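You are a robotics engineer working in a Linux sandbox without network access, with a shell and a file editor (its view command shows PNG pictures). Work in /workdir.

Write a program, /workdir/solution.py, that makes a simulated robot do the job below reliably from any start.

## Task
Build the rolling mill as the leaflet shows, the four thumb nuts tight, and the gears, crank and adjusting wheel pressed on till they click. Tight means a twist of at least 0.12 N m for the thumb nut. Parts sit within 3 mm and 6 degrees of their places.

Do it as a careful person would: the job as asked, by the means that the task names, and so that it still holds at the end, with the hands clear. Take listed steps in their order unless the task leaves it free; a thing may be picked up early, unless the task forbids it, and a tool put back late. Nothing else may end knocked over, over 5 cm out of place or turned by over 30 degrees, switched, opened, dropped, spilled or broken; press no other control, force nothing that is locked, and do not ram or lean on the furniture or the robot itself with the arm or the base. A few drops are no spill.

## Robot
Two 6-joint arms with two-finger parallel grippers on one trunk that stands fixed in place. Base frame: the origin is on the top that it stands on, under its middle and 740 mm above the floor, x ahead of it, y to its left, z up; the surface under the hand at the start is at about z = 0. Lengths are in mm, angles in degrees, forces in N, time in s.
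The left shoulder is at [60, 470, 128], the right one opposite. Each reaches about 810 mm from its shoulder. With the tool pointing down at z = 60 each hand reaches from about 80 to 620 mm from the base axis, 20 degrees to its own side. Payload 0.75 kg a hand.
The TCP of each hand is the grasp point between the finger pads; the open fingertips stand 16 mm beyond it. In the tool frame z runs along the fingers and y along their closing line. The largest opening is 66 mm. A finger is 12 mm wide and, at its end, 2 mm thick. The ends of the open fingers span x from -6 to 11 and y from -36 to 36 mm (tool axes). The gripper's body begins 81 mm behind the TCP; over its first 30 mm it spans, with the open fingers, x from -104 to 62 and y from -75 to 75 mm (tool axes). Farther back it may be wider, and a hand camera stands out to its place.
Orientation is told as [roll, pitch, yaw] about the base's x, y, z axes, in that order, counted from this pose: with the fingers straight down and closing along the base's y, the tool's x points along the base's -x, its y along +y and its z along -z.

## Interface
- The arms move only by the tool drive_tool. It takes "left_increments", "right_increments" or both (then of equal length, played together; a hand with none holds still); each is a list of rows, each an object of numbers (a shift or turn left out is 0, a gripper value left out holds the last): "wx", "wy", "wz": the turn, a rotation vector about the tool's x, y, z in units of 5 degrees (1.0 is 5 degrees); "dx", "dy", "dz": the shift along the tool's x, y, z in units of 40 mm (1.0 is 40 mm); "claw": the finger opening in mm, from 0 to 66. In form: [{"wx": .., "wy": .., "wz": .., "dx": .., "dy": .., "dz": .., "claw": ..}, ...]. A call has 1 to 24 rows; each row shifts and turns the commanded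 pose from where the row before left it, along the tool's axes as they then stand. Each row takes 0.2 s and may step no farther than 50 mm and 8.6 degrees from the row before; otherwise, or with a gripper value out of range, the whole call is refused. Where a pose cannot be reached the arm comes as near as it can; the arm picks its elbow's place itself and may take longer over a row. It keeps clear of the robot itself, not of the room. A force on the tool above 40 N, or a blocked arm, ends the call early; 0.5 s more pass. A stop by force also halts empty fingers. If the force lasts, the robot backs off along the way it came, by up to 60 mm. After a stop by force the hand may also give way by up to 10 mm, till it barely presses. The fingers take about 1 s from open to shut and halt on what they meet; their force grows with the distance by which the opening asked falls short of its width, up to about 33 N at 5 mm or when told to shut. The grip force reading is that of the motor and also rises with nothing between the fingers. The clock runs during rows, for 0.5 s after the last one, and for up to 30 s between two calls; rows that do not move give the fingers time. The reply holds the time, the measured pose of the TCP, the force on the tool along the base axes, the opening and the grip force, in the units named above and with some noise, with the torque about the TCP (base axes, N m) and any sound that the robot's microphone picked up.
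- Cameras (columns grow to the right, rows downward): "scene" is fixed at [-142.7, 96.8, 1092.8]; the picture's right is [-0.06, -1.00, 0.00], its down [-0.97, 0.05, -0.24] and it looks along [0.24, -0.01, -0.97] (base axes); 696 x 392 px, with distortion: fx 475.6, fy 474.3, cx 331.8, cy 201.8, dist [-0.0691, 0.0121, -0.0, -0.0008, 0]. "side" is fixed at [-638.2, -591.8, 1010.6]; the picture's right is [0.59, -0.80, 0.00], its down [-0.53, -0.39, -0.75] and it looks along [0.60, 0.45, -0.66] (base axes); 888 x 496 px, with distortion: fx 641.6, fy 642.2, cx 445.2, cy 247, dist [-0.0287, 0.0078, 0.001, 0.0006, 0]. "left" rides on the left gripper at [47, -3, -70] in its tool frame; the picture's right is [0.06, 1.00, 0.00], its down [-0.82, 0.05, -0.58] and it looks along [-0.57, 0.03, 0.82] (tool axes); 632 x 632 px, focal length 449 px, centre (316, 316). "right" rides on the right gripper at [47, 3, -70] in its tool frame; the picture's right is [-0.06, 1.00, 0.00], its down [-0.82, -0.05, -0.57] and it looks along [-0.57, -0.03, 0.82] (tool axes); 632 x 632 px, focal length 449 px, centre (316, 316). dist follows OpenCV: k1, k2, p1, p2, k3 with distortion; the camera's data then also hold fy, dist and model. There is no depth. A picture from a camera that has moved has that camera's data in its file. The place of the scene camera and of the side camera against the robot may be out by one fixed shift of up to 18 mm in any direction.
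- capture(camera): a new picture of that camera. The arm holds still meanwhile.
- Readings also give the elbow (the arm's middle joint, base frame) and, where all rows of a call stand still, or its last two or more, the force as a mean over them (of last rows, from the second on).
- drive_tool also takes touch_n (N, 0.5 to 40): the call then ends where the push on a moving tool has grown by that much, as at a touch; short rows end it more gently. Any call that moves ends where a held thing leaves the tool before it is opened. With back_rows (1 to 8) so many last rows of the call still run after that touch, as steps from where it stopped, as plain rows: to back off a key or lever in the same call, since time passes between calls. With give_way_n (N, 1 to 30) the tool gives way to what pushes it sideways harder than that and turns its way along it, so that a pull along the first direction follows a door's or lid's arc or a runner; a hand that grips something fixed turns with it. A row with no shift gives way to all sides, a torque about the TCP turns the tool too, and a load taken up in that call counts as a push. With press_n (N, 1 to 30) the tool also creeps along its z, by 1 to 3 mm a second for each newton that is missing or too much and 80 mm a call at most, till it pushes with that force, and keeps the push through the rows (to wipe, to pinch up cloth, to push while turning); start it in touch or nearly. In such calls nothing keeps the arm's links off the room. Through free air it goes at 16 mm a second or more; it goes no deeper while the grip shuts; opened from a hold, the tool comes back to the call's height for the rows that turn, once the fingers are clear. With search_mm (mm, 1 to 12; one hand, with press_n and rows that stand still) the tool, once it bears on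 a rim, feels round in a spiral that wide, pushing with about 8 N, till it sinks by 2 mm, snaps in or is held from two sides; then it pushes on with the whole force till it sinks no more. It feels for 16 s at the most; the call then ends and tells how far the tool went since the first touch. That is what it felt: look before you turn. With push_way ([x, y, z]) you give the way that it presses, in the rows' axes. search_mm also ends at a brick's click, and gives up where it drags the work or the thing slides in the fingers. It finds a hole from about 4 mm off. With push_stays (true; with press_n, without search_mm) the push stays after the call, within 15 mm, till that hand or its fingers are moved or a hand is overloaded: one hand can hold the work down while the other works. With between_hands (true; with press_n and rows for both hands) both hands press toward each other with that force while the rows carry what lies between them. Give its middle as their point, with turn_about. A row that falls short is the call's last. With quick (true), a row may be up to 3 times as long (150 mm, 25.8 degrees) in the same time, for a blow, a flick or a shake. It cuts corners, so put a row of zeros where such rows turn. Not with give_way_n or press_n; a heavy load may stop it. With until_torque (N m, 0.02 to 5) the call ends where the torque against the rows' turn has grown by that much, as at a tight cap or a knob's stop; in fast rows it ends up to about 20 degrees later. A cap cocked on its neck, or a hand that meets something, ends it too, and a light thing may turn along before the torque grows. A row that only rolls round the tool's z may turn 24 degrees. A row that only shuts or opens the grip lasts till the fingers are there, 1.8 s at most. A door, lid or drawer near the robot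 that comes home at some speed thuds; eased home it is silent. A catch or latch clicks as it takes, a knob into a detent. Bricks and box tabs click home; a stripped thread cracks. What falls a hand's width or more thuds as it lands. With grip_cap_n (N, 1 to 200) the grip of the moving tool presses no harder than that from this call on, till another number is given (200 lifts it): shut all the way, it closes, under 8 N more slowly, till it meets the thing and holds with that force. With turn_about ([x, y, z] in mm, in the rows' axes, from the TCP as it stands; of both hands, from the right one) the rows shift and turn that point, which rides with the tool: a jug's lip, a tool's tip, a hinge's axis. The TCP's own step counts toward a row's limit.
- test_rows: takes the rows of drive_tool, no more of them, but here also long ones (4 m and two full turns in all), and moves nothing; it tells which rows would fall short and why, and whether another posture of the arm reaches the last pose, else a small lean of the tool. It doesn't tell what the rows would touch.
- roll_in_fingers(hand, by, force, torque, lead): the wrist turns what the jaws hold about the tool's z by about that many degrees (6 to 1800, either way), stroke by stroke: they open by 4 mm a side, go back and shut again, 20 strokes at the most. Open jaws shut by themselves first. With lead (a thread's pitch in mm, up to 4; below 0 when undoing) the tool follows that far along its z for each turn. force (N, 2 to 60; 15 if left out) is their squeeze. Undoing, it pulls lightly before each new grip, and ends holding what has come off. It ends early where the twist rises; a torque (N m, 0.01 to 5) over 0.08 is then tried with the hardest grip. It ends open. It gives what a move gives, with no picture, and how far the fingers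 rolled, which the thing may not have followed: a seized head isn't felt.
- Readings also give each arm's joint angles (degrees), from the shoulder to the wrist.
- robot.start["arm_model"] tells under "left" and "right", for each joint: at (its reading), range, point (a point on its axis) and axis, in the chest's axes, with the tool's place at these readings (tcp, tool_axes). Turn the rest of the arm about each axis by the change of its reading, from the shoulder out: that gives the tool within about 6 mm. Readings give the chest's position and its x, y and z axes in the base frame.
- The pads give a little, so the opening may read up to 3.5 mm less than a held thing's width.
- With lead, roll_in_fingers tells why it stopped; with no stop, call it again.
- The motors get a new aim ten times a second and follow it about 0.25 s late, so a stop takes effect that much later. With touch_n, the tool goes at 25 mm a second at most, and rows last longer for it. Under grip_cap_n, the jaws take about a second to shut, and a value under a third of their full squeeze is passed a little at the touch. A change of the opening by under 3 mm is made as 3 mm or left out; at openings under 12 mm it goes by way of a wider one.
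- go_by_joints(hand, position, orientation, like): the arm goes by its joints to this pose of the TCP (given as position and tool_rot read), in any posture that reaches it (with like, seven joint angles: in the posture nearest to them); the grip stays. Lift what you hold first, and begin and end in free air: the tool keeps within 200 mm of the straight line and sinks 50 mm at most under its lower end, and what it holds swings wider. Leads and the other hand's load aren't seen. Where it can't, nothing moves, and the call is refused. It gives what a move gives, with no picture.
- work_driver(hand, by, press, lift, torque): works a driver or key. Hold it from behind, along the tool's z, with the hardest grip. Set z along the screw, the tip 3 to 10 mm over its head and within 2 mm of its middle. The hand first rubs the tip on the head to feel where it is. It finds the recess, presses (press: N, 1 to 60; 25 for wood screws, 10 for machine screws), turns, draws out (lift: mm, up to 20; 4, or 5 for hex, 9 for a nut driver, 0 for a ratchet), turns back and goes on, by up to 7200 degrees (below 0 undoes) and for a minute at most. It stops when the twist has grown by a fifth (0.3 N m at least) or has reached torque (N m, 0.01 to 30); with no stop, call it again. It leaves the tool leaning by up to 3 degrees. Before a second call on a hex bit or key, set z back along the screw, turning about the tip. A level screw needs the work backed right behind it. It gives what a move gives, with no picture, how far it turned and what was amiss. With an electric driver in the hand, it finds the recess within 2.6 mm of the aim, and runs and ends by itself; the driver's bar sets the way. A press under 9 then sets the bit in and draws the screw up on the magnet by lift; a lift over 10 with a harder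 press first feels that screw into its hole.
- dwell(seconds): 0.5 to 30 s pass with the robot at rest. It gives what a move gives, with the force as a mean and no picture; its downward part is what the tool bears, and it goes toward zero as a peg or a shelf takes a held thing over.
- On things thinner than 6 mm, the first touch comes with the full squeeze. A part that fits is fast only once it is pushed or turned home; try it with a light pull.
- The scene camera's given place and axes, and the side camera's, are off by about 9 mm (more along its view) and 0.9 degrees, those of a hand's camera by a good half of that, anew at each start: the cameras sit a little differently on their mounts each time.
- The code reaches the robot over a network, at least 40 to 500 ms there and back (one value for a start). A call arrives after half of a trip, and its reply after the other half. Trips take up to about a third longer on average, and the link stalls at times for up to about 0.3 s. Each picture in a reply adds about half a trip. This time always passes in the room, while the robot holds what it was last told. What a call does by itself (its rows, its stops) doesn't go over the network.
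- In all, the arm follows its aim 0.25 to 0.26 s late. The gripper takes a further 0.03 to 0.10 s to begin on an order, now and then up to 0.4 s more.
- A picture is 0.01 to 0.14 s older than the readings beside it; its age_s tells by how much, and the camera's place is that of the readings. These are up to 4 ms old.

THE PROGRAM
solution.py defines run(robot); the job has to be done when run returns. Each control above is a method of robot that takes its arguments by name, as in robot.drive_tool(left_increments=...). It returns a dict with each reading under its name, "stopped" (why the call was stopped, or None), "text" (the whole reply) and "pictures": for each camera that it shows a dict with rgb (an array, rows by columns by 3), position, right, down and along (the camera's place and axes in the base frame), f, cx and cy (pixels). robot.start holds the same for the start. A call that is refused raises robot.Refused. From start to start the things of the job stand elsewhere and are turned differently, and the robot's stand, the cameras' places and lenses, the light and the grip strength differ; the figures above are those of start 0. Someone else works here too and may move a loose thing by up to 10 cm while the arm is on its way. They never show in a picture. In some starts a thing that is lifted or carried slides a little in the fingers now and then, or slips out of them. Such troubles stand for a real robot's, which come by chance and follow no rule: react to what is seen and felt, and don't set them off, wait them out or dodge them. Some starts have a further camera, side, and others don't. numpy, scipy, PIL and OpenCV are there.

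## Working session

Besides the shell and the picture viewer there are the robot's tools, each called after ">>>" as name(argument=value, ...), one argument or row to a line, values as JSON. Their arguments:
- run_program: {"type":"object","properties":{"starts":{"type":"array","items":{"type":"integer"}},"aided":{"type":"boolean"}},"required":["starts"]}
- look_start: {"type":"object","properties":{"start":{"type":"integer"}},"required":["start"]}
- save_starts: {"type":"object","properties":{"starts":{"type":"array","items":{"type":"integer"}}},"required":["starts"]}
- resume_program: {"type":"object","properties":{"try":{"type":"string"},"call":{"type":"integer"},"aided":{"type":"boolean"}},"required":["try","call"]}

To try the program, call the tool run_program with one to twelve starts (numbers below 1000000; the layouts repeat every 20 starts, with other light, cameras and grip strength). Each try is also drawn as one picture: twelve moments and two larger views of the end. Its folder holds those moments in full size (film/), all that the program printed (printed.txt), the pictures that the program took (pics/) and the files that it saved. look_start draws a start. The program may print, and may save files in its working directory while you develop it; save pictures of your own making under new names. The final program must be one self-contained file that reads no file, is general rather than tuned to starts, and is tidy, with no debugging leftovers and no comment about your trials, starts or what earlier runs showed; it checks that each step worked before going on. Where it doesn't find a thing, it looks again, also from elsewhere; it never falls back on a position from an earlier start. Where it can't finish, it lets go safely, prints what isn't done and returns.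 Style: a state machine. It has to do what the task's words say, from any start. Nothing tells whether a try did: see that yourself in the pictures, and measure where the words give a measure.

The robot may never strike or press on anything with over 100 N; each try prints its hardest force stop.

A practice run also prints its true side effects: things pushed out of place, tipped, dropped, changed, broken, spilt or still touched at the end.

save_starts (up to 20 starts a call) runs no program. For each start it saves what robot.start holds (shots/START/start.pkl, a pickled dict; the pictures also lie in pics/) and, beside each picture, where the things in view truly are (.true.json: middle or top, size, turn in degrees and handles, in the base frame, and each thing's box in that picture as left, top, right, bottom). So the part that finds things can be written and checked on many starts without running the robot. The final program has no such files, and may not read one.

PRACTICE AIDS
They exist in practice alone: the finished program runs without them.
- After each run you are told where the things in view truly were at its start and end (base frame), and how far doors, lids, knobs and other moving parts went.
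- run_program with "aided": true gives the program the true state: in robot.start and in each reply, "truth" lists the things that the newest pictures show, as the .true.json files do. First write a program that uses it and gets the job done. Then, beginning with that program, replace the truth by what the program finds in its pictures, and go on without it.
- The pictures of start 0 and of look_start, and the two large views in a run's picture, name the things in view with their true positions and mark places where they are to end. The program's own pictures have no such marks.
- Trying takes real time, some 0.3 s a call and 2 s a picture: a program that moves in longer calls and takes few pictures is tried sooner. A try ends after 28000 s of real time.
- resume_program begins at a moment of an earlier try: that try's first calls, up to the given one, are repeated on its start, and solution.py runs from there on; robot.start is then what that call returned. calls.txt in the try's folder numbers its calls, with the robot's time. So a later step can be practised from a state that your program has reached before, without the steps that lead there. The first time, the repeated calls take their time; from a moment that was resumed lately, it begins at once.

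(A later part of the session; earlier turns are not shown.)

```bash
cd /workdir; ls dev; cat dev/hooks.py dev/x_run.py dev/build.py dev/offline.py dev/ed.py
```

```text
armplot.py
base.py
build.py
dplot.py
ed.py
feeds.py
geo0.py
geo1.py
hooks.py
kin.py
lib0.py
lib1.py
mock.py
mont.py
offline.py
replay.py
sagfit.py
sfm.py
show.py
slides.py
tight.py
votes.py
x_collect.py
x_fric.py
x_play.py
x_run.py
x_screw.py
x_skip.py
x_survey.py
zoom.py
# ======== dev hooks
import time, pickle, traceback, os
np.set_printoptions(precision=2,suppress=True,linewidth=200)
LOG=open('log.txt','w'); T0=time.time(); DBG=dict(n=0,view=None,truth=None,calls=0,items=[],shots=[])
def log(*a):
    print('[%4d %4.0f]'%(DBG['calls'],time.time()-T0),*a,file=LOG,flush=True)
class Spy:
    def __init__(s,r): s._r=r; s.start=r.start; s.Refused=r.Refused; DBG['truth']=r.start.get('truth')
    def __getattr__(s,n):
        f=getattr(s._r,n)
        def g(**k):
            DBG['calls']+=1
            r=f(**k)
            if r.get('truth'): DBG['truth']=r['truth']
            extra=[l for l in r['text'].splitlines() if not l.startswith(('t:','left_','right_','chest','left joints','right joints','truth'))]
            if extra and n!='capture': log('  <%s>'%n,' | '.join(extra)[:400])
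            DBG['last']=r
            return r
        return g
def flush_view():
    v=DBG['view']
    if v is None: return
    im=cv2.resize((255*(v.rgb/255.)**.7).astype(np.uint8),None,fx=1.5,fy=1.5,interpolation=cv2.INTER_CUBIC)
    for c in cv2.findContours(v.blind,cv2.RETR_LIST,cv2.CHAIN_APPROX_SIMPLE)[0]: cv2.polylines(im,[(c*1.5).astype(np.int32)],True,(0,80,255),1)
    for px,t in DBG['items']:
        for u,k in zip(px,t):
            q=(u+.5)*1.5-.5; cv2.circle(im,(int(q[0]*8),int(q[1]*8)),5,(0,255,0) if k>.5 else (255,0,255),-1,cv2.LINE_8,3)
    cv2.imwrite('v%04d.jpg'%v.call,im[::-1,::-1,::-1],[1,88]); DBG['items']=[]; DBG['view']=None
def mark(v,shape,pose):
    P,A,rows=v.visible(shape,pose)
    if len(P):
        px,n,_,_=v.linearise(pose,P,A); DBG['items'].append((px,v.match(px,n,shape.table[rows,13],.8)[1]))
def wrap(cls,name):
    def deco(fn):
        old=getattr(cls,name); setattr(cls,name,lambda *a,**k: fn(old,*a,**k)); return fn
    return deco
@wrap(Hand,'view')
def _(old,self,*a):
    flush_view(); v=old(self,*a); v.call=DBG['calls']; DBG['view']=v; return v
@wrap(View,'locate')
def _(old,self,shape,prior,doubt):
    f=old(self,shape,prior,doubt); DBG.setdefault('fits',[]).append((f,prior)); return f
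@wrap(Bench,'sight')
def _(old,self,view,hand,thing,*a,**k):
    DBG['fits']=[]; r=old(self,view,hand,thing,*a,**k); fs=DBG['fits']; (f,prior),more=fs[0],''
    if len(fs)>1:
        more='alt %.2f'%fs[1][0].score
        if fs[1][0].seen>100 and fs[1][0].score>max(f.score+2.6/np.sqrt(fs[1][0].seen),thing.kind.least-.1): more='STRAYED (narrow %.2f)'%f.score; f=fs[1][0]
    if r is not None: mark(view,thing.kind.shape,f.pose); log('   sight',hand.side[0],thing.kind.name,r,'%.2f %4.0f'%(f.score,f.seen),to_twist(inverse(prior)@f.pose),more)
    return r
@wrap(Bench,'place')
def _(old,self,hand,t,fit,*a,**k):
    mark(DBG['view'],t.kind.shape,fit.pose); old(self,hand,t,fit,*a,**k)
    log('   admit',t.kind.name,'%.2f %4.0f'%(fit.score,fit.seen),t.pose[:3,3],'%.1f'%heading(t.pose))
@wrap(Hand,'roll')
def _(old,self,*a,**k):
    r=old(self,*a,**k); m=DBG['m']
    log('   roll claw 0 -> %.0f'%self.rolled,'T %.2f'%self.twist,'w',self.width,'F',self.felt,'tips',tips(m),'nut %.1f'%m.off_seat()[2],'t',DBG['last']['t']); return r
def tips(m): return apply(inverse(m.bench.frame.pose@m.seat)@m.hand.tool.pose,np.array([PAD,0,FINGERTIP])).round(1)
@wrap(Hand,'bear')
def _(old,self,f,*a):
    old(self,f,*a); m=DBG['m']; log('   bear %.0f'%np.linalg.norm(f),'F',self.felt,m.off_seat() if m.seat is not None else '')
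@wrap(Hand,'creep')
def _(old,self,goals,*a,**k):
    r=old(self,goals,*a,**k)
    if goals:
        w=np.eye(4) if self.held is None else self.held.local
        log('   creep',self.side[0],len(goals),'off',to_twist(inverse(goals[-1]@w)@self.tool.pose@w).round(1))
    return r
@wrap(Bench,'travel')
def _(old,self,hand,goal,*a,**k):
    r=old(self,hand,goal,*a,**k); log('   travel',hand.side[0],goal[:3,3],'off',to_twist(inverse(goal)@hand.tool.pose),'q',hand.joints.read.round(0)); return r
def dev_run(robot,main):
    try: main(Spy(robot))
    except Exception:
        log(traceback.format_exc()); print(traceback.format_exc()[-900:])
    finally: flush_view(); print('real %.0f s, %d calls'%(time.time()-T0,DBG['calls']))
@wrap(Hand,'drive')
def _(old,self,*a,**k):
    try: return old(self,*a,**k)
    finally:
        r=DBG['last']; ARM.append((DBG['calls'],self.side,DBG.get('state'),self.held.kind.name if self.held else None,self.wanted+self.lead+self.slack-self.sag(self.wanted),self.joints.read,np.sign(self.slack),self.wanted,r.get(self.side+'_wrist_force'),r.get(self.side+'_wrist_torque'),self.lead))
        if DBG.get('feeding'): log('     feed lag',to_twist(inverse(self.pose_at(self.wanted)@self.held.local)@self.tool.pose@self.held.local).round(1) if self.held else '','dq',(self.wanted-self.joints.read).round(1),'F',r.get(self.side+'_wrist_force'))
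ARM=[]
@wrap(Hand,'feed')
def _(old,self,goal,*a,**k):
    DBG['feeding']=1
    try: r=old(self,goal,*a,**k)
    finally: DBG['feeding']=0
    return r
@wrap(Hand,'grip')
def _(old,self,w):
    old(self,w); m=DBG['m']; log('   grip',w,'->',self.width,DBG['last'].get(self.side+'_gripper_force'),tips(m) if DBG.get('state') in('lift','regrip') else '')
import io, sys, types, base64, zlib
def _shared():
    d={n:v for n,v in globals().items() if isinstance(v,(Kind,type))}
    return d
def save_state(m,name):
    ids={id(v):n for n,v in _shared().items() if isinstance(v,Kind)}
    objs=[]; index={}
    class P(pickle.Pickler):
        def persistent_id(s,o):
            if id(o) in ids: return ('g',ids[id(o)])
            if isinstance(o,Spy): return ('robot',)
            if isinstance(o,(Assembly,Bench,Belief,Node,Hand,Step)):
                if id(o) not in index: index[id(o)]=len(objs); objs.append(o)
                return ('o',index[id(o)],type(o).__name__)
    blobs=[]; index[id(m)]=0; objs.append(m)
    while len(blobs)<len(objs):
        f=io.BytesIO(); P(f).dump({k:v for k,v in vars(objs[len(blobs)]).items() if k not in('fixtures',)}); blobs.append(f.getvalue())
    open('s%04d_%s.bin'%(DBG['calls'],name),'wb').write(zlib.compress(pickle.dumps((name,blobs))))
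def load_state(robot,data):
    name,blobs=pickle.loads(zlib.decompress(base64.b64decode(data))); fresh=Assembly(robot); objs={0:fresh}
    class U(pickle.Unpickler):
        def persistent_load(s,p):
            if p[0]=='g': return globals()[p[1]]
            if p[0]=='robot': return robot
            if p[1] not in objs: c=globals()[p[2]]; objs[p[1]]=c.__new__(c)
            return objs[p[1]]
    like={Assembly:dict(vars(fresh),surveyed=True),Bench:dict(vars(fresh.bench)),Hand:dict(vars(fresh.bench.hands['left']),adrift=False,mounted=True),Thing:dict(vars(Thing(Belief(),NUT)))}
    for i,b in enumerate(blobs):
        d=U(io.BytesIO(b)).load(); vars(objs[i]).update({**like.get(type(objs[i]),{}),**d})
    new=leaflet(); rest=[s for s in fresh.steps if s.manner=='rest']; n=len(fresh.steps)-len(rest)
    fresh.steps=[handover(s.side) for s in rest]+new[len(new)-n:]
    return fresh,getattr(fresh,name)
STATES='survey search choose reach grasp carry align insert wriggle shift_grip press screw stroke lift regrip tighten release check finish recover put_down give_up'.split()
def _state(name):
    old=getattr(Assembly,name)
    def f(m):
        DBG['state']=name; extra=''
        if name in('choose','carry','align','insert','screw','press','recover','search','reach'): save_state(m,name)
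        if m.part is not None and m.part.parent is m.hand.tool: extra='inhand %s'%to_twist(m.part.local@m.grip)
        if m.part is not None and m.seat is not None and name in('insert','screw','press','release','choose'): extra+=' off seat %s'%m.off_seat()
        if name not in('stroke','lift','regrip'): log('==',name,m.step.kind.name if m.steps else '',extra)
        try: return old(m)
        except Exception as e:
            log('SETBACK',name,m.step.kind.name if m.steps else '',repr(e))
            if DBG.get('halt') and DBG['halt'](m): print('halted',name,e); return None
            raise
    f.__name__=name; setattr(Assembly,name,f)
for _n in STATES: _state(_n)
def machine(robot,prepare=None):
    if 'STATE' in globals(): m,st=load_state(robot,STATE); DBG['calls']=STATE_CALL
    else: m=Assembly(robot); st=m.survey
    DBG['m']=m
    if prepare: st=prepare(m) or st
    try: m.run(st)
    finally: pickle.dump(ARM,open('arm.pkl','wb'))
def run(robot): dev_run(robot,machine)
"""build.py [dev files...] [runs/X/sNNNN_state.bin]: src/* (+ dev hooks) -> solution.py"""
import glob,sys,base64,os
s=''.join(open(f).read().rstrip()+'\n\n\n' for f in sorted(glob.glob('/workdir/src/*.py')))
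for f in sys.argv[1:]:
    if f.endswith('.bin'): s+='STATE=%r\nSTATE_CALL=%d\n'%(base64.b64encode(open(f,'rb').read()),int(os.path.basename(f)[1:5]))
    else: s+=open('/workdir/dev/'+f).read()+'\n\n'
open('/workdir/solution.py','w').write(s.rstrip()+'\n')
print(len(s.splitlines()),'lines')
"""offline: load a saved state of a run.  from offline import *"""
import glob,pickle,base64,json,os
os.chdir('/tmp')
exec(''.join(open(f).read()+'\n\n' for f in sorted(glob.glob('/workdir/src/*.py'))))
exec(open('/workdir/dev/hooks.py').read())
class R: start=pickle.load(open('/workdir/shots/0/start.pkl','rb')); Refused=Exception
def state(f): return load_state(R,base64.b64encode(open(f,'rb').read()))[0]
def pic(f):
    d=json.load(open(f[:-4]+'.json')); d['rgb']=cv2.imread(f)[...,::-1].copy(); return d
def captures(run):
    """call number -> picture file, for the captures of a (resumed) run"""
    calls=[int(l.split()[0]) for l in open(run+'/calls.txt') if 'capture' in l]
    pics=sorted(glob.glob(run+'/pics/*.png'),key=lambda f:int(os.path.basename(f).split('_')[0]))
    return dict(zip(calls[::-1],pics[::-1]))
def reading(h,p,like=None):
    pose=shift(*p['position']); pose[:3,:3]=Rotation.from_matrix(np.column_stack([p[w] for w in('right','down','along')])).as_matrix()
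    return h.joints.nearest(pose@inverse(turn(Z,h.joints.sign*LENS_SKEW)@LENS),h.joints.read if like is None else like)
def merged(bench):
    s=Shape(1.7); 
    for t in bench.things:
        if t is bench.frame or (t.built_in and t.kind not in(NUT,GEAR)):
            T=inverse(bench.frame.pose)@t.pose; a=t.kind.shape.table.copy()
            a[:,:3]=apply(T,a[:,:3]); a[:,3:6]=a[:,3:6]@T[:3,:3].T; a[:,6:9]=a[:,6:9]@T[:3,:3].T; a[:,12]+=0 if not s.runs else s.runs[-1][:,12].max()+1
            s.runs.append(a)
    return s
def sub(f,a,b):
    import glob
    f=glob.glob('/workdir/src/'+f+'*')[0] if f[:2].isdigit() else '/workdir/'+f
    s=open(f).read(); assert s.count(a)==1,(f,s.count(a),a); open(f,'w').write(s.replace(a,b))
```

```bash
cd /workdir; ls runs | tail -30; for s in 66 69 77; do echo "=== $s"; grep -n "SETBACK" runs/030_start$s/log.txt | head -14; done; ls runs/030_start69 | head -20; ls runs/030_start69/film
```

```text
023_start28
024_start28
025_start28
026_start28
027_start28
028_start42
028_start44
028_start45
028_start46
028_start47
028_start50
028_start51
028_start53
028_start55
028_start56
028_start58
028_start59
029_start28
030_start60
030_start61
030_start63
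030_start64
030_start66
030_start68
030_start69
030_start72
030_start74
030_start75
030_start77
030_start78
=== 66
63:[  49  295] SETBACK carry bottom bearing Setback('the left arm was stopped: stopped in row 6 (left hand): the held thing left the tool; the commanded pose is now the measured one')
163:[ 111  659] SETBACK choose bottom bearing Setback('there is no bottom bearing within reach')
221:[ 130  910] SETBACK choose bottom bearing Setback('there is no bottom bearing within reach')
284:[ 150 1165] SETBACK choose bottom bearing Setback('there is no bottom bearing within reach')
345:[ 170 1384] SETBACK choose bottom bearing Setback('there is no bottom bearing within reach')
407:[ 190 1592] SETBACK choose bottom bearing Setback('there is no bottom bearing within reach')
473:[ 210 1821] SETBACK choose bottom bearing Setback('there is no bottom bearing within reach')
533:[ 230 2035] SETBACK choose bottom bearing Setback('there is no bottom bearing within reach')
596:[ 250 2266] SETBACK choose bottom bearing Setback('there is no bottom bearing within reach')
656:[ 270 2499] SETBACK choose bottom bearing Setback('there is no bottom bearing within reach')
=== 69
353:[ 294 1146] SETBACK carry pressure block Setback('the left arm was stopped: stopped in row 6 (left hand): the held thing left the tool; the commanded pose is now the measured one')
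509:[ 379 1465] SETBACK insert pressure block Setback('the pressure block is held up on its way in')
564:[ 405 1584] SETBACK check pressure block Setback('the pressure block is not home')
651:[ 452 1785] SETBACK check pressure block Setback('the pressure block is not home')
718:[ 491 1923] SETBACK check pressure block Setback('the pressure block is not home')
784:[ 529 2050] SETBACK check pressure block Setback('the pressure block is not home')
849:[ 566 2171] SETBACK check pressure block Setback('the pressure block is not home')
916:[ 605 2307] SETBACK check pressure block Setback('the pressure block is not home')
983:[ 644 2488] SETBACK check pressure block Setback('the pressure block is not home')
1050:[ 682 2637] SETBACK check pressure block Setback('the pressure block is not home')
=== 77
585:[ 434 1726] SETBACK grasp thumb nut Setback('the thumb nut is not between the fingers')
656:[ 473 1853] SETBACK carry thumb nut Setback('the right arm was stopped: stopped in row 6 (right hand): the held thing left the tool; the commanded pose is now the measured one')
747:[ 518 2012] SETBACK align thumb nut Setback("something is in the right hand's way")
795:[ 553 2138] SETBACK align thumb nut Setback("something is in the right hand's way")
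823:[ 566 2208] SETBACK align thumb nut Setback("something is in the right hand's way")
851:[ 579 2295] SETBACK align thumb nut Setback("something is in the right hand's way")
898:[ 615 2466] SETBACK align thumb nut Setback("something is in the right hand's way")
924:[ 627 2536] SETBACK align thumb nut Setback("something is in the right hand's way")
951:[ 639 2601] SETBACK align thumb nut Setback("something is in the right hand's way")
arm.pkl
calls.txt
film
film.png
log.txt
pics
printed.txt
s0031_choose.bin
s0031_reach.bin
s0031_search.bin
s0043_carry.bin
s0044_align.bin
s0053_insert.bin
s0070_choose.bin
s0070_reach.bin
s0082_carry.bin
s0083_align.bin
s0101_insert.bin
s0120_choose.bin
s0121_reach.bin
00_0s.png
01_36s.png
02_90s.png
03_157s.png
04_220s.png
05_276s.png
06_391s.png
07_489s.png
08_678s.png
09_930s.png
10_1032s.png
11_1189s.png
```

```bash
cd /workdir; for s in 60 61 63 64 68 72 74 75 78; do echo "=== $s"; grep -n "SETBACK" runs/030_start$s/log.txt | head -14 | cut -c1-170; done; grep -l "leaves\|left the\|slip" runs/0[23]*/log.txt
```

```text
=== 60
1394:[1005 3658] SETBACK reach gear Setback('the gear is not where it was')
=== 61
=== 63
=== 64
90:[  73  443] SETBACK insert bottom bearing Setback('the bottom bearing is held up on its way in')
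116:[  98  507] SETBACK insert bottom bearing Setback('the bottom bearing is held up on its way in')
143:[ 124  576] SETBACK insert bottom bearing Setback('the bottom bearing is held up on its way in')
189:[ 174  694] SETBACK insert bottom bearing Setback('the bottom bearing is held up on its way in')
227:[ 216  798] SETBACK insert bottom bearing Setback('the bottom bearing is held up on its way in')
258:[ 249  881] SETBACK insert bottom bearing Setback('the bottom bearing is held up on its way in')
347:[ 339 1117] SETBACK insert bottom bearing Setback('the bottom bearing is held up on its way in')
375:[ 364 1181] SETBACK insert bottom bearing Setback('the bottom bearing is held up on its way in')
671:[ 600 1769] SETBACK insert pressure block Setback('the pressure block is held up on its way in')
712:[ 625 1864] SETBACK insert pressure block Setback('the pressure block is held up on its way in')
751:[ 649 1960] SETBACK insert pressure block Setback('the pressure block is held up on its way in')
844:[ 715 2100] SETBACK insert pressure block Setback('the pressure block is held up on its way in')
959:[ 783 2277] SETBACK insert pressure block Setback('the pressure block is held up on its way in')
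=== 68
729:[ 560 1941] SETBACK reach thumb nut Setback('the thumb nut is not where it was')
=== 72
185:[ 159  644] SETBACK check plain roller Setback('the plain roller is not home')
232:[ 201  729] SETBACK check plain roller Setback('the plain roller is not home')
790:[ 589 1944] SETBACK insert thumb nut Setback('the thumb nut is held up on its way in')
1579:[1228 4436] SETBACK wriggle gear Setback('the gear sticks on its shaft')
1862:[1370 5025] SETBACK reach adjusting wheel Setback('the adjusting wheel is not where it was')
=== 74
1602:[1170 4555] SETBACK press gear Setback('the gear does not click')
1652:[1194 4617] SETBACK choose gear Setback('there is no gear within reach')
1724:[1216 4680] SETBACK choose gear Setback('there is no gear within reach')
1785:[1238 4740] SETBACK choose gear Setback('there is no gear within reach')
1829:[1261 4807] SETBACK choose gear Setback('there is no gear within reach')
1878:[1284 4873] SETBACK choose gear Setback('there is no gear within reach')
1932:[1306 4932] SETBACK choose gear Setback('there is no gear within reach')
2003:[1328 5020] SETBACK choose gear Setback('there is no gear within reach')
2059:[1350 5105] SETBACK choose gear Setback('there is no gear within reach')
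=== 75
1528:[1132 4599] SETBACK reach gear Setback('the gear is not where it was')
=== 78
264:[ 223  788] SETBACK grasp spacer bearing Setback('the left arm was stopped: stopped in row 3 (left hand): the held thing left the tool; the commanded pose is now the 
1006:[ 764 2951] SETBACK reach thumb nut Setback('the thumb nut is not where it was')
1348:[1075 4126] SETBACK grasp gear Setback('the right arm was stopped: stopped in row 4 (right hand): the held thing left the tool; the commanded pose is now the measure
runs/020_start28/log.txt
runs/021_start28/log.txt
runs/028_start42/log.txt
runs/028_start46/log.txt
runs/028_start55/log.txt
runs/030_start66/log.txt
runs/030_start69/log.txt
runs/030_start77/log.txt
runs/030_start78/log.txt
```

```bash
cd /workdir; sed -n 335,420p runs/030_start69/log.txt | cut -c1-200; ls runs/030_start69/v0[23]*.jpg | tr '\n' ' '
```

```text
[ 279 1110]    sight r frame True 0.70 1904 [ 0.28  0.46  0.07  0.05  0.04 -0.1 ] alt 0.70
[ 279 1111]    sight r spacer bearing True 0.69  562 [ 0.02 -0.13 -0.58 -0.02 -0.15 -0.05] 
[ 279 1111]    sight r bottom bearing True 0.61  109 [-0.28  0.12 -0.02  0.    0.03  0.  ] 
[ 279 1111]    sight r spacer bearing True 0.71  665 [-0.26 -0.06 -0.06 -0.02  0.19  0.06] 
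[ 279 1111]    sight r grooved roller True 0.72  950 [ 0.86 -0.34  0.59 -0.01  0.91 -0.04] alt 0.72
[ 279 1111] == choose pressure block  off seat [ 0.67 -0.28  0.51  0.    0.93 -0.04]
[ 280 1116]    travel r [ 310. -400.  230.] off [-0.16 -0.06 -2.71  0.16 -0.17 -0.29] q [ 16. -19. 109.   0.  88.  17.]
[ 280 1116] == reach pressure block 
[ 282 1123]    travel l [ 50.75 191.43 104.98] off [ 1.24 -1.59 -0.7  -0.3  -0.1  -0.36] q [ 91. -11. 126.   2.  63. -88.]
[ 283 1125]    sight l pressure block True 0.71  979 [ 1.31  1.73  0.18 -0.08  0.15 -0.05] alt 0.71
[ 285 1127]    creep l 1 off [-0.3 -0.2  0.1  0.1 -0.1  0.2]
[ 286 1129]    sight l pressure block True 0.78 1105 [-0.31  0.38 -0.48  0.16  0.53 -0.1 ] alt 0.78
[ 290 1134]    creep l 4 off [-0.4  0.3  0.2  0.1 -0.2  0.2]
[ 290 1134] == grasp pressure block 
[ 291 1136]    grip 0 -> 17.8 32.5 
[ 293 1141]    sight l pressure block True 0.75  945 [-0.03 -0.14 -0.05  0.12 -0.02  0.1 ] alt 0.75
[ 293 1141] == carry pressure block inhand [-0.2  -0.03  0.05 -0.02  0.12 -0.1 ]
[ 294 1146]   <drive_tool> stopped in row 6 (left hand): the held thing left the tool; the commanded pose is now the measured one
[ 294 1146] SETBACK carry pressure block Setback('the left arm was stopped: stopped in row 6 (left hand): the held thing left the tool; the commanded pose is now the measured one')
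[ 294 1146] == recover pressure block inhand [-0.2  -0.03  0.05 -0.02  0.12 -0.1 ]
[ 295 1147]    grip 32 -> 31.9 0.1 
[ 296 1149] == search pressure block inhand [-0.2  -0.03  0.05 -0.02  0.12 -0.1 ]
[ 298 1152]    travel l [114.08 114.67 197.36] off [ 2.12 -0.32 -0.01 -0.13  0.37  0.18] q [ 81.  14.  80.   1. 108.  -1.]
[ 299 1154]    sight l frame True 0.57 1365 [-0.97  0.27  0.12  0.27  0.    0.05] 
[ 299 1154]    sight l plain roller True 0.66  211 [-0.13 -0.04  0.06  0.01 -0.05  0.07] 
[ 299 1154]    sight l grooved roller True 0.48  343 [-0.61  0.26 -0.28  0.01  0.09  0.13] 
[ 299 1154]    sight l yoke True 0.77 1148 [ 0.32  0.88 -0.09  0.02  0.19  0.11] 
[ 299 1154]    sight l spacer bearing True 0.66  493 [ 0.18  0.4   0.28 -0.1   0.03 -0.12] 
[ 299 1154]    sight l bottom bearing True 0.66  137 [-0.06 -0.03 -0.07  0.01 -0.   -0.03] 
[ 299 1154]    sight l pressure block True 0.79  623 [-0.29  0.04  0.52  0.02  0.06  0.06] 
[ 299 1169]    admit pressure block 0.70  338 [105.1   90.91   1.55] -84.5
[ 299 1169] == choose pressure block inhand [-0.23 -0.02  0.01 -0.01  0.12 -0.09] off seat [ 85.28 100.14  70.11  20.86 -10.95 -56.55]
[ 299 1169] == reach pressure block 
[ 300 1181]    travel l [143.02 190.13 105.  ] off [-2.23 -2.45 -1.56  0.52 -0.08 -0.2 ] q [ 73.  -8. 123.   1.  63.  73.]
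[ 301 1183]    sight l pressure block True 0.76  971 [ 0.45  0.96 -0.25  0.04 -0.09  0.11] alt 0.76
[ 303 1187]    creep l 1 off [ 0.  -0.5 -0.3  0.2  0.1 -0.3]
[ 304 1189]    sight l pressure block True 0.75 1103 [ 0.12 -0.01 -0.12 -0.1  -0.2   0.09] alt 0.76
[ 308 1194]    creep l 4 off [-0.3  1.  -0.1 -0.5 -0.   0. ]
[ 308 1194] == grasp pressure block 
[ 309 1197]    grip 0 -> 17.8 32.9 
[ 311 1202]    sight l pressure block True 0.77  896 [-0.37  0.62 -0.75 -0.19  0.94  0.25] alt 0.77
[ 311 1202] == carry pressure block inhand [-0.7  -0.1   0.73 -0.94  0.19 -0.25]
[ 312 1210]    travel l [169.1    8.87 202.56] off [ 0.86 -0.64 -0.31  0.12  0.12  0.16] q [76. 22. 64.  2. 92. 51.]
[ 312 1211] == align pressure block inhand [-0.7  -0.1   0.73 -0.94  0.19 -0.25]
[ 313 1213]    sight l pressure block True 0.70  947 [ 0.26 -0.09 -0.04 -0.13 -0.62  0.09] alt 0.70
[ 313 1214]    sight l frame True 0.66 1343 [-0.25 -0.4  -0.09 -0.02  0.04  0.02] alt 0.66
[ 313 1214]    sight l plain roller True 0.68  269 [ 0.84 -0.14 -0.1  -0.01 -0.07 -0.03] 
[ 313 1214]    sight l grooved roller True 0.69  654 [-0.08 -0.35  0.18 -0.02 -0.18  0.13] 
[ 313 1215]    sight l spacer bearing True 0.69  667 [-0.04 -0.05 -0.07 -0.1  -0.09  0.03] 
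[ 313 1215]    sight l bottom bearing True 0.54  129 [-0.11  0.36 -0.02  0.02  0.1   0.01] 
[ 313 1215]    sight l spacer bearing True 0.64  263 [-0.07  0.49  0.14 -0.04  0.02 -0.02] 
[ 313 1215]    sight l bottom bearing True 0.71  140 [ 0.09 -1.08  0.02 -0.05  0.   -0.  ] 
[ 316 1224]    creep l 3 off [ 0.1 -0.7 -0.5 -0.1  0.  -0. ]
[ 317 1226]    sight l pressure block True 0.70  953 [ 0.05 -0.07  0.04 -0.11 -0.19  0.01] alt 0.70
[ 317 1227]    sight l frame True 0.63 1307 [-0.42  0.34 -0.19 -0.05  0.01 -0.  ] alt 0.63
[ 317 1227]    sight l plain roller True 0.70  319 [ 0.71  0.18 -0.08  0.01 -0.03  0.03] 
[ 317 1227]    sight l grooved roller True 0.68  808 [-0.42  0.13 -0.39 -0.01 -0.2   0.18] 
[ 317 1227]    sight l spacer bearing True 0.70  695 [-0.02 -0.1   0.09 -0.05 -0.08  0.  ] 
[ 317 1227]    sight l bottom bearing True 0.64  174 [-0.15  0.1   0.01 -0.03  0.12  0.04] 
[ 317 1227]    sight l spacer bearing True 0.71  236 [ 0.11  0.23  0.01 -0.04 -0.06 -0.03] 
[ 317 1227]    sight l bottom bearing True 0.69  133 [-0.36  0.15 -0.01  0.04  0.04 -0.02] 
[ 321 1237]    creep l 4 off [ 1.4 -1.3 -1.3 -0.3  0.1 -0.3]
[ 323 1242]    sight l pressure block True 0.70  953 [-0.02  0.03 -0.03 -0.01 -0.   -0.01] alt 0.70
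[ 323 1242]    sight l frame True 0.63 1373 [-0.3   0.03  0.27  0.03  0.05 -0.03] alt 0.63
[ 323 1242]    sight l plain roller True 0.66  337 [ 0.13  0.03 -0.28 -0.   -0.04 -0.05] 
[ 323 1242]    sight l grooved roller True 0.67  768 [-0.04 -0.19  0.1  -0.01 -0.06 -0.01] 
[ 323 1243]    sight l spacer bearing True 0.67  686 [-0.04 -0.03 -0.11 -0.07 -0.04  0.03] 
[ 323 1243]    sight l bottom bearing True 0.60  173 [-0.05  0.07 -0.03 -0.04  0.1   0.03] 
[ 323 1243]    sight l spacer bearing True 0.65  261 [-0.02  0.32  0.07 -0.07 -0.02 -0.03] 
[ 323 1243]    sight l bottom bearing True 0.63  136 [-0.11  0.05 -0.    0.01  0.02 -0.01] 
[ 325 1249]    creep l 2 off [-0.4  0.2  2.3  0.1 -0.3  0.3]
[ 326 1251]    sight l pressure block True 0.72  953 [ 0.04  0.01 -0.02  0.05 -0.1   0.04] alt 0.72
[ 326 1251]    sight l frame True 0.64 1383 [ 0.06  0.04  0.35  0.02  0.04 -0.03] alt 0.65
[ 326 1251]    sight l plain roller True 0.69  361 [ 0.3   0.1  -0.23  0.   -0.08 -0.02] 
[ 326 1252]    sight l grooved roller True 0.68  795 [ 0.   -0.06 -0.09 -0.01 -0.09  0.05] 
[ 326 1252]    sight l spacer bearing True 0.70  707 [-0.1  -0.03 -0.07 -0.03 -0.03  0.02] 
[ 326 1252]    sight l bottom bearing True 0.64  176 [ 0.01  0.04 -0.06 -0.04  0.09  0.05] 
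[ 326 1252]    sight l spacer bearing True 0.64  314 [-0.11  0.28  0.1  -0.05  0.   -0.05] 
[ 326 1252]    sight l bottom bearing True 0.67  141 [ 0.04  0.11  0.    0.04  0.02 -0.01] 
[ 330 1263]    creep l 4 off [-0.5  0.3 -3.4 -0.1  0.2 -0. ]
[ 330 1263] == insert pressure block inhand [-0.7   0.03  0.78 -0.04  0.39 -0.39] off seat [-0.46  0.31 40.02 -0.12  0.24 -0.02]
[ 331 1270]      feed lag [-0.6  0.4  1.1 -0.1  0.2 -0. ] dq [ 0.1 -0.2  0.5  0.1 -0.6  0.1] F [2.3, -4.4, 3.5]
[ 332 1276]      feed lag [-0.7  0.5  1.3 -0.   0.2 -0. ] dq [ 0.  -0.1  0.4  0.1 -0.5  0.1] F [2.6, -3.9, 1.5]
[ 333 1284]      feed lag [-0.9  0.3  0.1 -0.   0.2  0. ] dq [ 0.  -0.1  0.1  0.1 -0.2 -0. ] F [1.2, -2.9, 1.7]
[ 334 1293]      feed lag [-1.1  0.7 -1.1  0.2  0.  -0. ] dq [ 0.1  0.1 -0.4  0.2  0.4  0.1] F [3.1, -1.4, 1.1]
[ 335 1302]      feed lag [-1.   0.6  0.8  0.2  0.1  0.2] dq [ 0.   0.1 -0.   0.2 -0.1 -0.2] F [1.2, -0.9, 1.5]
runs/030_start69/v0201.jpg runs/030_start69/v0203.jpg runs/030_start69/v0206.jpg runs/030_start69/v0213.jpg runs/030_start69/v0215.jpg runs/030_start69/v0219.jpg runs/030_start69/v0234.jpg runs/030_start69/v0239.jpg runs/030_start69/v0242.jpg runs/030_start69/v0245.jpg runs/030_start69/v0252.jpg runs/030_start69/v0254.jpg runs/030_start69/v0260.jpg runs/030_start69/v0274.jpg runs/030_start69/v0279.jpg runs/030_start69/v0283.jpg runs/030_start69/v0286.jpg runs/030_start69/v0293.jpg runs/030_start69/v0299.jpg runs/030_start69/v0301.jpg runs/030_start69/v0304.jpg runs/030_start69/v0311.jpg runs/030_start69/v0313.jpg runs/030_start69/v0317.jpg runs/030_start69/v0323.jpg runs/030_start69/v0326.jpg runs/030_start69/v0338.jpg runs/030_start69/v0343.jpg runs/030_start69/v0345.jpg runs/030_start69/v0348.jpg runs/030_start69/v0355.jpg runs/030_start69/v0358.jpg runs/030_start69/v0362.jpg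 runs/030_start69/v0368.jpg runs/030_start69/v0371.jpg runs/030_start69/v0379.jpg runs/030_start69/v0383.jpg runs/030_start69/v0387.jpg 
```

```bash
cd /workdir; sed -n 45,165p runs/030_start66/log.txt | cut -c1-200; ls runs/030_start66/v0[01]*.jpg | tr '\n' ' '; cat dev/mont.py dev/zoom.py
```

```text
[  36  258]    admit spacer bearing 0.81  564 [138.83 222.84   6.07] -101.9
[  36  258]    admit pressure block 0.80  560 [128.04 171.89   6.06] -101.8
[  36  258]    admit pressure block 0.79  623 [ 44.93 189.63   6.08] -101.7
[  36  258]    admit bottom bearing 0.75  654 [ 66.59 291.12   6.03] -102.0
[  36  258]    admit bottom bearing 0.74  593 [149.63 273.53   6.1 ] -101.8
[  36  258] == search bottom bearing 
[  36  258] == choose bottom bearing 
[  36  258] == reach bottom bearing 
[  37  269]    travel l [152.52 272.85  97.1 ] off [-3.78  2.23  0.02 -0.21 -0.75  0.13] q [ 66. -21. 137.  -3.  63.  53.]
[  38  273]    sight l bottom bearing True 0.80 1006 [-0.06  1.15 -1.19 -0.12  0.01  0.02] alt 0.80
[  40  276]    creep l 1 off [-0.2 -0.8 -0.4  0.   0.1  0. ]
[  41  278]    sight l bottom bearing True 0.79 1104 [-0.01  0.39 -0.21 -0.1   0.06  0.01] alt 0.79
[  45  283]    creep l 4 off [-0.2 -0.4 -0.4 -0.2  0.  -0.1]
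[  45  283] == grasp bottom bearing 
[  46  285]    grip 0 -> 17.8 32.9 
[  48  291]    sight l bottom bearing True 0.72  906 [-0.23  0.22 -0.12  0.45  0.86  0.11] alt 0.72
[  48  291] == carry bottom bearing inhand [-0.05 -0.08  0.1  -0.85 -0.45 -0.11]
[  49  295]   <drive_tool> stopped in row 6 (left hand): the held thing left the tool; the commanded pose is now the measured one
[  49  295] SETBACK carry bottom bearing Setback('the left arm was stopped: stopped in row 6 (left hand): the held thing left the tool; the commanded pose is now the measured one')
[  49  295] == recover bottom bearing inhand [-0.05 -0.08  0.1  -0.85 -0.45 -0.11]
[  50  296]    grip 32 -> 32.0 0.1 
[  51  298] == search bottom bearing inhand [-0.05 -0.08  0.1  -0.85 -0.45 -0.11]
[  53  300]    travel l [187.63 161.97 197.36] off [ 0.89  1.3   0.23 -0.02  0.24 -0.4 ] q [ 69.  10.  86.  -2. 105.   0.]
[  54  302]    sight l frame True 0.69  803 [ 0.28 -0.35  0.14 -0.17 -0.09 -0.02] 
[  54  303]    sight l spacer bearing True 0.71  291 [-1.22  0.07  0.34 -0.03  0.17 -0.12] 
[  54  303]    sight l yoke True 0.73 1439 [-0.47  0.47  0.01  0.06  0.17  0.02] 
[  54  304]    sight l spacer bearing True 0.79  793 [0.23 0.08 0.32 0.05 0.14 0.13] 
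[  54  304]    sight l pressure block True 0.82  618 [-0.32 -0.17 -0.28 -0.07 -0.19 -0.01] 
[  54  305]    sight l pressure block True 0.83  729 [-0.1   0.13  0.07 -0.1  -0.2   0.04] 
[  55  360]    travel l [264.73 142.43 197.36] off [-0.8  -0.74  0.36  0.08  0.25  0.58] q [ 59.  21.  70.  -2. 110.  -1.]
[  56  362]    sight l frame True 0.67  184 [ 0.08  0.01  0.02 -0.    0.01  0.02] 
[  56  362]    sight l yoke True 0.75 1490 [-0.25 -0.19 -0.34 -0.04  0.03  0.02] 
[  56  362]    sight l spacer bearing True 0.67  106 [-0.03 -0.07  0.04 -0.02  0.05 -0.  ] 
[  56  363]    sight l pressure block True 0.81  574 [-0.39  0.17  0.4  -0.07  0.1  -0.11] 
[  57  389]    travel l [ 90.83 141.12 197.36] off [-0.03  0.82  0.17 -0.16 -0.37 -0.36] q [ 86.   9.  87.  -2. 105.   0.]
[  58  391]    sight l frame True 0.70 1200 [ 0.18  0.45 -0.35  0.15 -0.01 -0.07] 
[  58  391]    sight l spacer bearing True 0.75  714 [-0.28 -0.55  0.09 -0.01  0.16 -0.01] 
[  58  391]    sight l yoke True 0.75 1547 [-0.22  0.22 -0.44  0.03  0.04 -0.01] 
[  58  391]    sight l spacer bearing True 0.76  808 [ 0.05 -0.19 -0.16  0.14  0.08  0.06] 
[  58  391]    sight l pressure block True 0.81  592 [-0.07 -0.3   0.26  0.05  0.17 -0.01] 
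[  58  391]    sight l pressure block True 0.80  632 [-0.23 -0.17 -0.2  -0.04  0.19 -0.13] 
[  59  416]    travel l [267.31 324.88 197.36] off [-0.04 -2.02 -0.79 -0.02  0.22  0.12] q [ 37.  -5. 104.  -2. 102.   0.]
[  60  418]    sight l yoke True 0.80  424 [ 0.3   0.45  0.19  0.   -0.02  0.01] 
[  60  418]    sight l spacer bearing True 0.76  543 [-0.09  0.01 -0.39  0.04 -0.13  0.  ] 
[  61  440]    travel l [310. 400. 230.] off [ 0.42  0.65 -0.26  0.01 -0.29  0.26] q [ 17. -19. 109.  -2.  89.  15.]
[  62  443]    travel r [ 264.73 -142.43  197.36] off [-1.1  -0.01  2.47 -0.51  0.95 -0.18] q [ 57.  21.  70.   2. 113.  -2.]
[  63  445]    sight r frame True 0.83  285 [ 0.44 -1.5  -0.46 -0.13  0.   -0.03] 
[  63  445]    sight r gear True 0.77  600 [-0.06  1.09 -0.64  0.07  0.09  0.06] 
[  63  445]    sight r plain roller True 0.67  511 [ 0.24 -0.07 -0.85 -0.   -0.15 -0.19] 
[  63  445]    sight r grooved roller True 0.69  784 [ 0.11  0.49  0.16  0.01 -0.21 -0.14] 
[  64  470]    travel r [  90.83 -141.12  197.36] off [-1.55 -1.26 -1.19  0.01 -0.59  0.02] q [ 83.   9.  87.   2. 107.  -2.]
[  65  472]    sight r frame True 0.74 2550 [-0.08  0.51  0.99  0.11  0.1   0.16] 
[  65  473]    sight r gear True 0.75  598 [ 0.37  0.23 -0.09 -0.    0.01 -0.01] 
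[  65  473]    sight r gear True 0.80  543 [-0.3   0.19 -0.02  0.    0.03  0.01] 
[  65  473]    sight r crank True 0.77  699 [-0.23 -0.03  0.47 -0.02  0.02 -0.15] 
[  65  473]    sight r thumb nut True 0.74  321 [-0.42 -0.1   0.47 -0.02 -0.03 -0.01] 
[  65  473]    sight r plain roller True 0.73  674 [-0.04  0.16  0.08  0.01 -0.04 -0.03] 
[  65  473]    sight r thumb nut True 0.77  352 [-0.46  0.01  0.23  0.01 -0.01 -0.  ] 
[  66  503]    travel r [ 267.31 -324.88  197.36] off [ 1.43  0.82  1.45  0.09  0.13 -0.16] q [ 34.  -6. 105.   2. 104.  -2.]
[  67  506]    sight r gear True 0.77  582 [ 1.68 -0.19 -0.78  0.1  -0.11  0.11] 
[  67  506]    sight r adjusting wheel True 0.79  952 [ 0.3   0.5  -0.11 -0.01 -0.04 -0.05] 
[  67  506]    sight r plain roller True 0.63  356 [ 0.37 -0.22  0.12 -0.01  0.   -0.05] 
[  67  506]    sight r grooved roller True 0.64  691 [ 0.06 -0.05 -0.7  -0.02  0.13  0.07] 
[  68  538]    travel r [  91.87 -321.28  197.36] off [ 1.26 -1.28 -1.46  0.   -0.04 -0.07] q [ 76. -25. 123.   2. 105.  -2.]
[  69  540]    sight r frame True 0.73  321 [ 0.18  0.38  0.26  0.04 -0.03  0.05] 
[  69  540]    sight r gear True 0.83  470 [-0.01  0.79  0.21  0.05  0.    0.01] 
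[  69  540]    sight r gear True 0.80  442 [-0.22  0.3   0.12  0.02  0.01 -0.01] 
[  69  540]    sight r thumb nut True 0.74  312 [ 0.67  0.21  0.42 -0.05 -0.04  0.01] 
[  69  540]    sight r crank True 0.77  449 [-0.39  0.29 -0.1   0.03  0.06  0.01] 
[  69  540]    sight r thumb nut True 0.80  279 [-0.19  0.1   0.28 -0.01  0.04 -0.01] 
[  69  541]    sight r thumb nut True 0.76  299 [ 0.21  0.18  0.28 -0.02  0.02  0.  ] 
[  69  541]    sight r adjusting wheel True 0.72  778 [0.12 0.16 0.11 0.01 0.05 0.01] 
[  69  541]    sight r plain roller True 0.73  477 [ 0.12  0.08 -0.16 -0.01  0.09  0.04] 
[  69  541]    sight r thumb nut True 0.77  288 [-0.17  0.24  0.14  0.    0.04 -0.01] 
[  69  556] == choose bottom bearing  off seat [ 323.69 -317.56  159.3    -0.9     1.2   150.29]
[  70  570]    travel r [ 310. -400.  230.] off [1.14 2.25 3.13 0.2  0.16 0.09] q [ 15. -19. 110.   2.  91.  15.]
[  70  570] == reach bottom bearing 
[  71  573]    travel l [ 69.67 291.11  63.01] off [-0.28 -1.05 -0.21  0.08 -0.11 -0.26] q [ 88. -24. 148.  -2.  56.  75.]
[  72  575]    sight l bottom bearing True 0.79 1080 [ 0.63  0.45 -1.17 -0.1  -0.04  0.19] alt 0.79
[  74  577]    creep l 1 off [-1.4 -0.5 -0.  -0.  -0.2  0.2]
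[  75  579]    sight l bottom bearing True 0.80 1102 [-0.03  0.11 -0.17 -0.09 -0.03  0.04] alt 0.80
[  79  582]    creep l 4 off [ 0.  -0.3 -0.2  0.1  0.2  0. ]
[  79  582] == grasp bottom bearing 
[  80  585]    grip 0 -> 17.8 33.4 
[  82  590]    sight l bottom bearing True 0.72  917 [-0.04  0.27 -0.05  0.44  0.1  -0.08] alt 0.72
[  82  590] == carry bottom bearing inhand [-0.1  -0.    0.03 -0.1  -0.44  0.08]
[  83  601]    travel l [187.14 -38.87 194.05] off [ 0.86  0.07  1.68  0.03  0.52 -0.74] q [ 77.  39.  39.  -3. 102. -74.]
[  83  601] == align bottom bearing inhand [-0.1  -0.    0.03 -0.1  -0.44  0.08]
[  84  603]    sight l bottom bearing True 0.70  918 [-0.01  0.04 -0.09 -0.24 -0.07  0.03] alt 0.70
[  84  604]    sight l frame True 0.61 1587 [ 0.11  0.73  0.24 -0.06 -0.04  0.09] alt 0.62
[  87  610]    creep l 3 off [-0.5 -1.5  0.3 -0.3 -0.  -0.1]
[  88  612]    sight l bottom bearing True 0.71  913 [ 0.03  0.04 -0.03  0.06 -0.12 -0.01] alt 0.70
[  88  612]    sight l frame True 0.62 1502 [-0.18 -0.14  0.32 -0.01  0.02  0.07] alt 0.62
[  92  618]    creep l 4 off [-0.3  0.3 -2.4  0.1  0.  -0.1]
[  92  618] == insert bottom bearing inhand [-0.26  0.07  0.13  0.09 -0.26  0.06] off seat [-0.29  0.32 94.    0.06  0.   -0.12]
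[  93  620]      feed lag [ 0.1 -0.2  1.3 -0.1 -0.  -0.1] dq [-0.  -0.1  0.3  0.1 -0.3  0.1] F [1.8, -7.0, 0.0]
[  94  621]      feed lag [ 0.3  0.5  1.  -0.1 -0.1 -0.2] dq [-0.1 -0.1  0.4  0.1 -0.4  0.1] F [2.4, -9.1, 0.9]
[  95  623]      feed lag [ 0.5  0.4  1.  -0.1 -0.2 -0.3] dq [-0.1 -0.2  0.5  0.1 -0.5  0.2] F [2.6, -9.8, 1.3]
[  96  625]      feed lag [ 0.7  0.7 -0.3 -0.2 -0.3 -0.3] dq [-0.1 -0.2  0.4  0.1 -0.5  0.1] F [3.5, -10.8, 0.4]
[  97  628]      feed lag [ 0.   0.9  0.9 -0.1 -0.2 -0.3] dq [-0.1 -0.3  0.7  0.1 -0.6  0.2] F [2.6, -9.2, -0.5]
[  98  631]      feed lag [ 1.   0.3 -1.5 -0.2 -0.2 -0.3] dq [-0.1 -0.  -0.2  0.2  0.   0.2] F [2.8, -9.6, -0.4]
[  99  633]      feed lag [ 0.4  0.7  2.1 -0.1  0.1 -0.3] dq [-0.2  0.2  0.1  0.2 -0.2  0.1] F [0.5, -2.5, -0.2]
[ 100  636]      feed lag [ 0.6  0.5  2.4 -0.1  0.4 -0.2] dq [-0.2  0.5 -0.4  0.3  0.3 -0. ] F [0.9, -0.5, 1.0]
[ 101  638]      feed lag [ 0.2  0.5  1.5 -0.2  0.1 -0.2] dq [-0.1  0.1  0.1  0.2 -0.1  0.1] F [-0.4, -0.1, 0.3]
[ 102  640]      feed lag [-0.1  0.9  2.6 -0.2  0.1 -0.2] dq [-0.2  0.1  0.3  0.2 -0.4 -0. ] F [0.6, -0.7, 0.5]
[ 103  641]      feed lag [ 0.4  0.8  3.7 -0.2  0.1 -0.2] dq [-0.2  0.3  0.2  0.2 -0.4 -0. ] F [0.5, 0.9, 6.7]
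[ 104  643]      feed lag [ 0.1  0.8  6.2 -0.2  0.2 -0.2] dq [-0.2  0.4  0.5  0.2 -0.7 -0.1] F [0.8, 0.9, 9.2]
[ 105  644]      feed lag [-0.2  0.9  8.7 -0.1  0.3 -0.2] dq [-0.2  0.6  0.7  0.2 -1.  -0. ] F [0.9, -0.6, 12.5]
[ 106  646]    sight l bottom bearing True 0.64  401 [-0.12  0.05  0.06  0.57  0.25  0.22] alt 0.64
[ 106  646]    sight l frame True 0.52  610 [ 0.44  0.49  0.17 -0.21  0.11 -0.61] alt 0.54
[ 106  646] == release bottom bearing inhand [-0.16  0.07  0.06 -0.17 -0.8  -0.16] off seat [-0.77  0.8   2.63  0.37  0.68  0.56]
[ 107  650]    bear 0 F [0.8 1.9 2. ] [0.39 0.96 2.33 0.26 0.65 0.61]
[ 108  651]    grip 28 -> 27.8 0.1 
[ 109  653] == check bottom bearing 
[ 110  655]    grip 66 -> 65.8 0.0 
[ 111  658]    sight l frame True 0.60 2145 [ 0.01  0.17 -0.09  0.12 -0.08  0.23] alt 0.60
[ 111  658]    sight l bottom bearing True 0.63  722 [-0.3  -0.04  0.44  0.37 -0.2   0.07] alt 0.65
[ 111  658] == choose bottom bearing  off seat [-0.22 -0.03  0.42  0.36 -0.22  0.07]
[ 111  659] SETBACK choose bottom bearing Setback('there is no bottom bearing within reach')
[ 111  659] == recover bottom bearing 
[ 112  660] == search bottom bearing 
runs/030_start66/v0005.jpg runs/030_start66/v0007.jpg runs/030_start66/v0009.jpg runs/030_start66/v0011.jpg runs/030_start66/v0013.jpg runs/030_start66/v0015.jpg runs/030_start66/v0017.jpg runs/030_start66/v0019.jpg runs/030_start66/v0022.jpg runs/030_start66/v0024.jpg runs/030_start66/v0026.jpg runs/030_start66/v0028.jpg runs/030_start66/v0030.jpg runs/030_start66/v0032.jpg runs/030_start66/v0034.jpg runs/030_start66/v0036.jpg runs/030_start66/v0038.jpg runs/030_start66/v0041.jpg runs/030_start66/v0048.jpg runs/030_start66/v0054.jpg runs/030_start66/v0056.jpg runs/030_start66/v0058.jpg runs/030_start66/v0060.jpg runs/030_start66/v0063.jpg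 runs/030_start66/v0065.jpg runs/030_start66/v0067.jpg runs/030_start66/v0069.jpg runs/030_start66/v0072.jpg runs/030_start66/v0075.jpg runs/030_start66/v0082.jpg runs/030_start66/v0084.jpg runs/030_start66/v0088.jpg runs/030_start66/v0106.jpg runs/030_start66/v0111.jpg runs/030_start66/v0115.jpg runs/030_start66/v0117.jpg runs/030_start66/v0119.jpg runs/030_start66/v0121.jpg runs/030_start66/v0124.jpg runs/030_start66/v0126.jpg runs/030_start66/v0128.jpg runs/030_start66/v0130.jpg runs/030_start66/v0135.jpg runs/030_start66/v0137.jpg runs/030_start66/v0139.jpg runs/030_start66/v0141.jpg runs/030_start66/v0144.jpg runs/030_start66/v0146.jpg runs/030_start66/v0148.jpg runs/030_start66/v0150.jpg runs/030_start66/v0155.jpg runs/030_start66/v0157.jpg runs/030_start66/v0159.jpg runs/030_start66/v0161.jpg runs/030_start66/v0164.jpg runs/030_start66/v0166.jpg runs/030_start66/v0168.jpg runs/030_start66/v0170.jpg runs/030_start66/v0175.jpg runs/030_start66/v0177.jpg runs/030_start66/v0179.jpg runs/030_start66/v0181.jpg runs/030_start66/v0184.jpg runs/030_start66/v0186.jpg runs/030_start66/v0188.jpg runs/030_start66/v0190.jpg runs/030_start66/v0195.jpg runs/030_start66/v0197.jpg runs/030_start66/v0199.jpg import sys,cv2,numpy as np,glob,os
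# mont.py out cols scale files...
out,cols,sc=sys.argv[1],int(sys.argv[2]),float(sys.argv[3])
ims=[]
for f in sys.argv[4:]:
    im=cv2.imread(f)
    im=cv2.resize(im,None,fx=sc,fy=sc,interpolation=cv2.INTER_AREA if sc<1 else cv2.INTER_CUBIC)
    if os.environ.get('ROT'): im=im[::-1,::-1].copy()
    cv2.putText(im,os.path.basename(f)[:-4],(3,12),0,0.45,(0,255,255),1)
    ims.append(im)
H=max(i.shape[0] for i in ims);W=max(i.shape[1] for i in ims)
ims=[cv2.copyMakeBorder(i,0,H-i.shape[0],0,W-i.shape[1],0) for i in ims]
while len(ims)%cols: ims.append(ims[0]*0)
cv2.imwrite(out,np.vstack([np.hstack(ims[i:i+cols]) for i in range(0,len(ims),cols)]))
"""zoom.py out cols x0 y0 size scale files: crops of overlays"""
import sys,cv2,numpy as np,os
out,cols,x0,y0,n,s=sys.argv[1],*map(int,sys.argv[2:6]),float(sys.argv[6]); ims=[]
for f in sys.argv[7:]:
    im=cv2.resize(cv2.imread(f)[y0:y0+n,x0:x0+n],None,fx=s,fy=s,interpolation=cv2.INTER_CUBIC); cv2.putText(im,os.path.basename(f)[:-4],(4,16),0,.5,(0,255,255),1); ims.append(im)
while len(ims)%cols: ims.append(0*ims[0])
cv2.imwrite(out,np.vstack([np.hstack(ims[i:i+cols]) for i in range(0,len(ims),cols)]))
```

```bash
cd /workdir; cat > dev/raw.py <<'E'
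"""raw.py out cols scale run call... : raw pictures of these calls, turned upright and brightened"""
import sys,cv2,numpy as np,glob,os
out,cols,sc,run=sys.argv[1],int(sys.argv[2]),float(sys.argv[3]),sys.argv[4]
calls=[int(l.split()[0]) for l in open(run+'/calls.txt') if 'capture' in l]
pics=sorted(glob.glob(run+'/pics/*.png'),key=lambda f:int(os.path.basename(f).split('_')[0]))
m=dict(zip(calls[::-1],pics[::-1])); ims=[]
for c in sys.argv[5:]:
    c,*crop=map(int,c.split(','))
    im=cv2.imread(m[c])[::-1,::-1]
    if crop: im=im[crop[1]:crop[1]+crop[2],crop[0]:crop[0]+crop[2]]
    n=int(632*sc); im=cv2.resize((255*(im/255.)**.7).astype(np.uint8),(n,n),interpolation=cv2.INTER_CUBIC)
    cv2.putText(im,str(c),(3,14),0,0.5,(0,255,255),1); ims.append(im)
while len(ims)%cols: ims.append(ims[0]*0)
cv2.imwrite(out,np.vstack([np.hstack(ims[i:i+cols]) for i in range(0,len(ims),cols)]))
E
python3 dev/raw.py /tmp/a.png 3 0.9 runs/030_start69 299 355 358 362 387 405; python3 dev/raw.py /tmp/b.png 2 1.0 runs/030_start66 54 56 58 60
```

```text
(no output)
```

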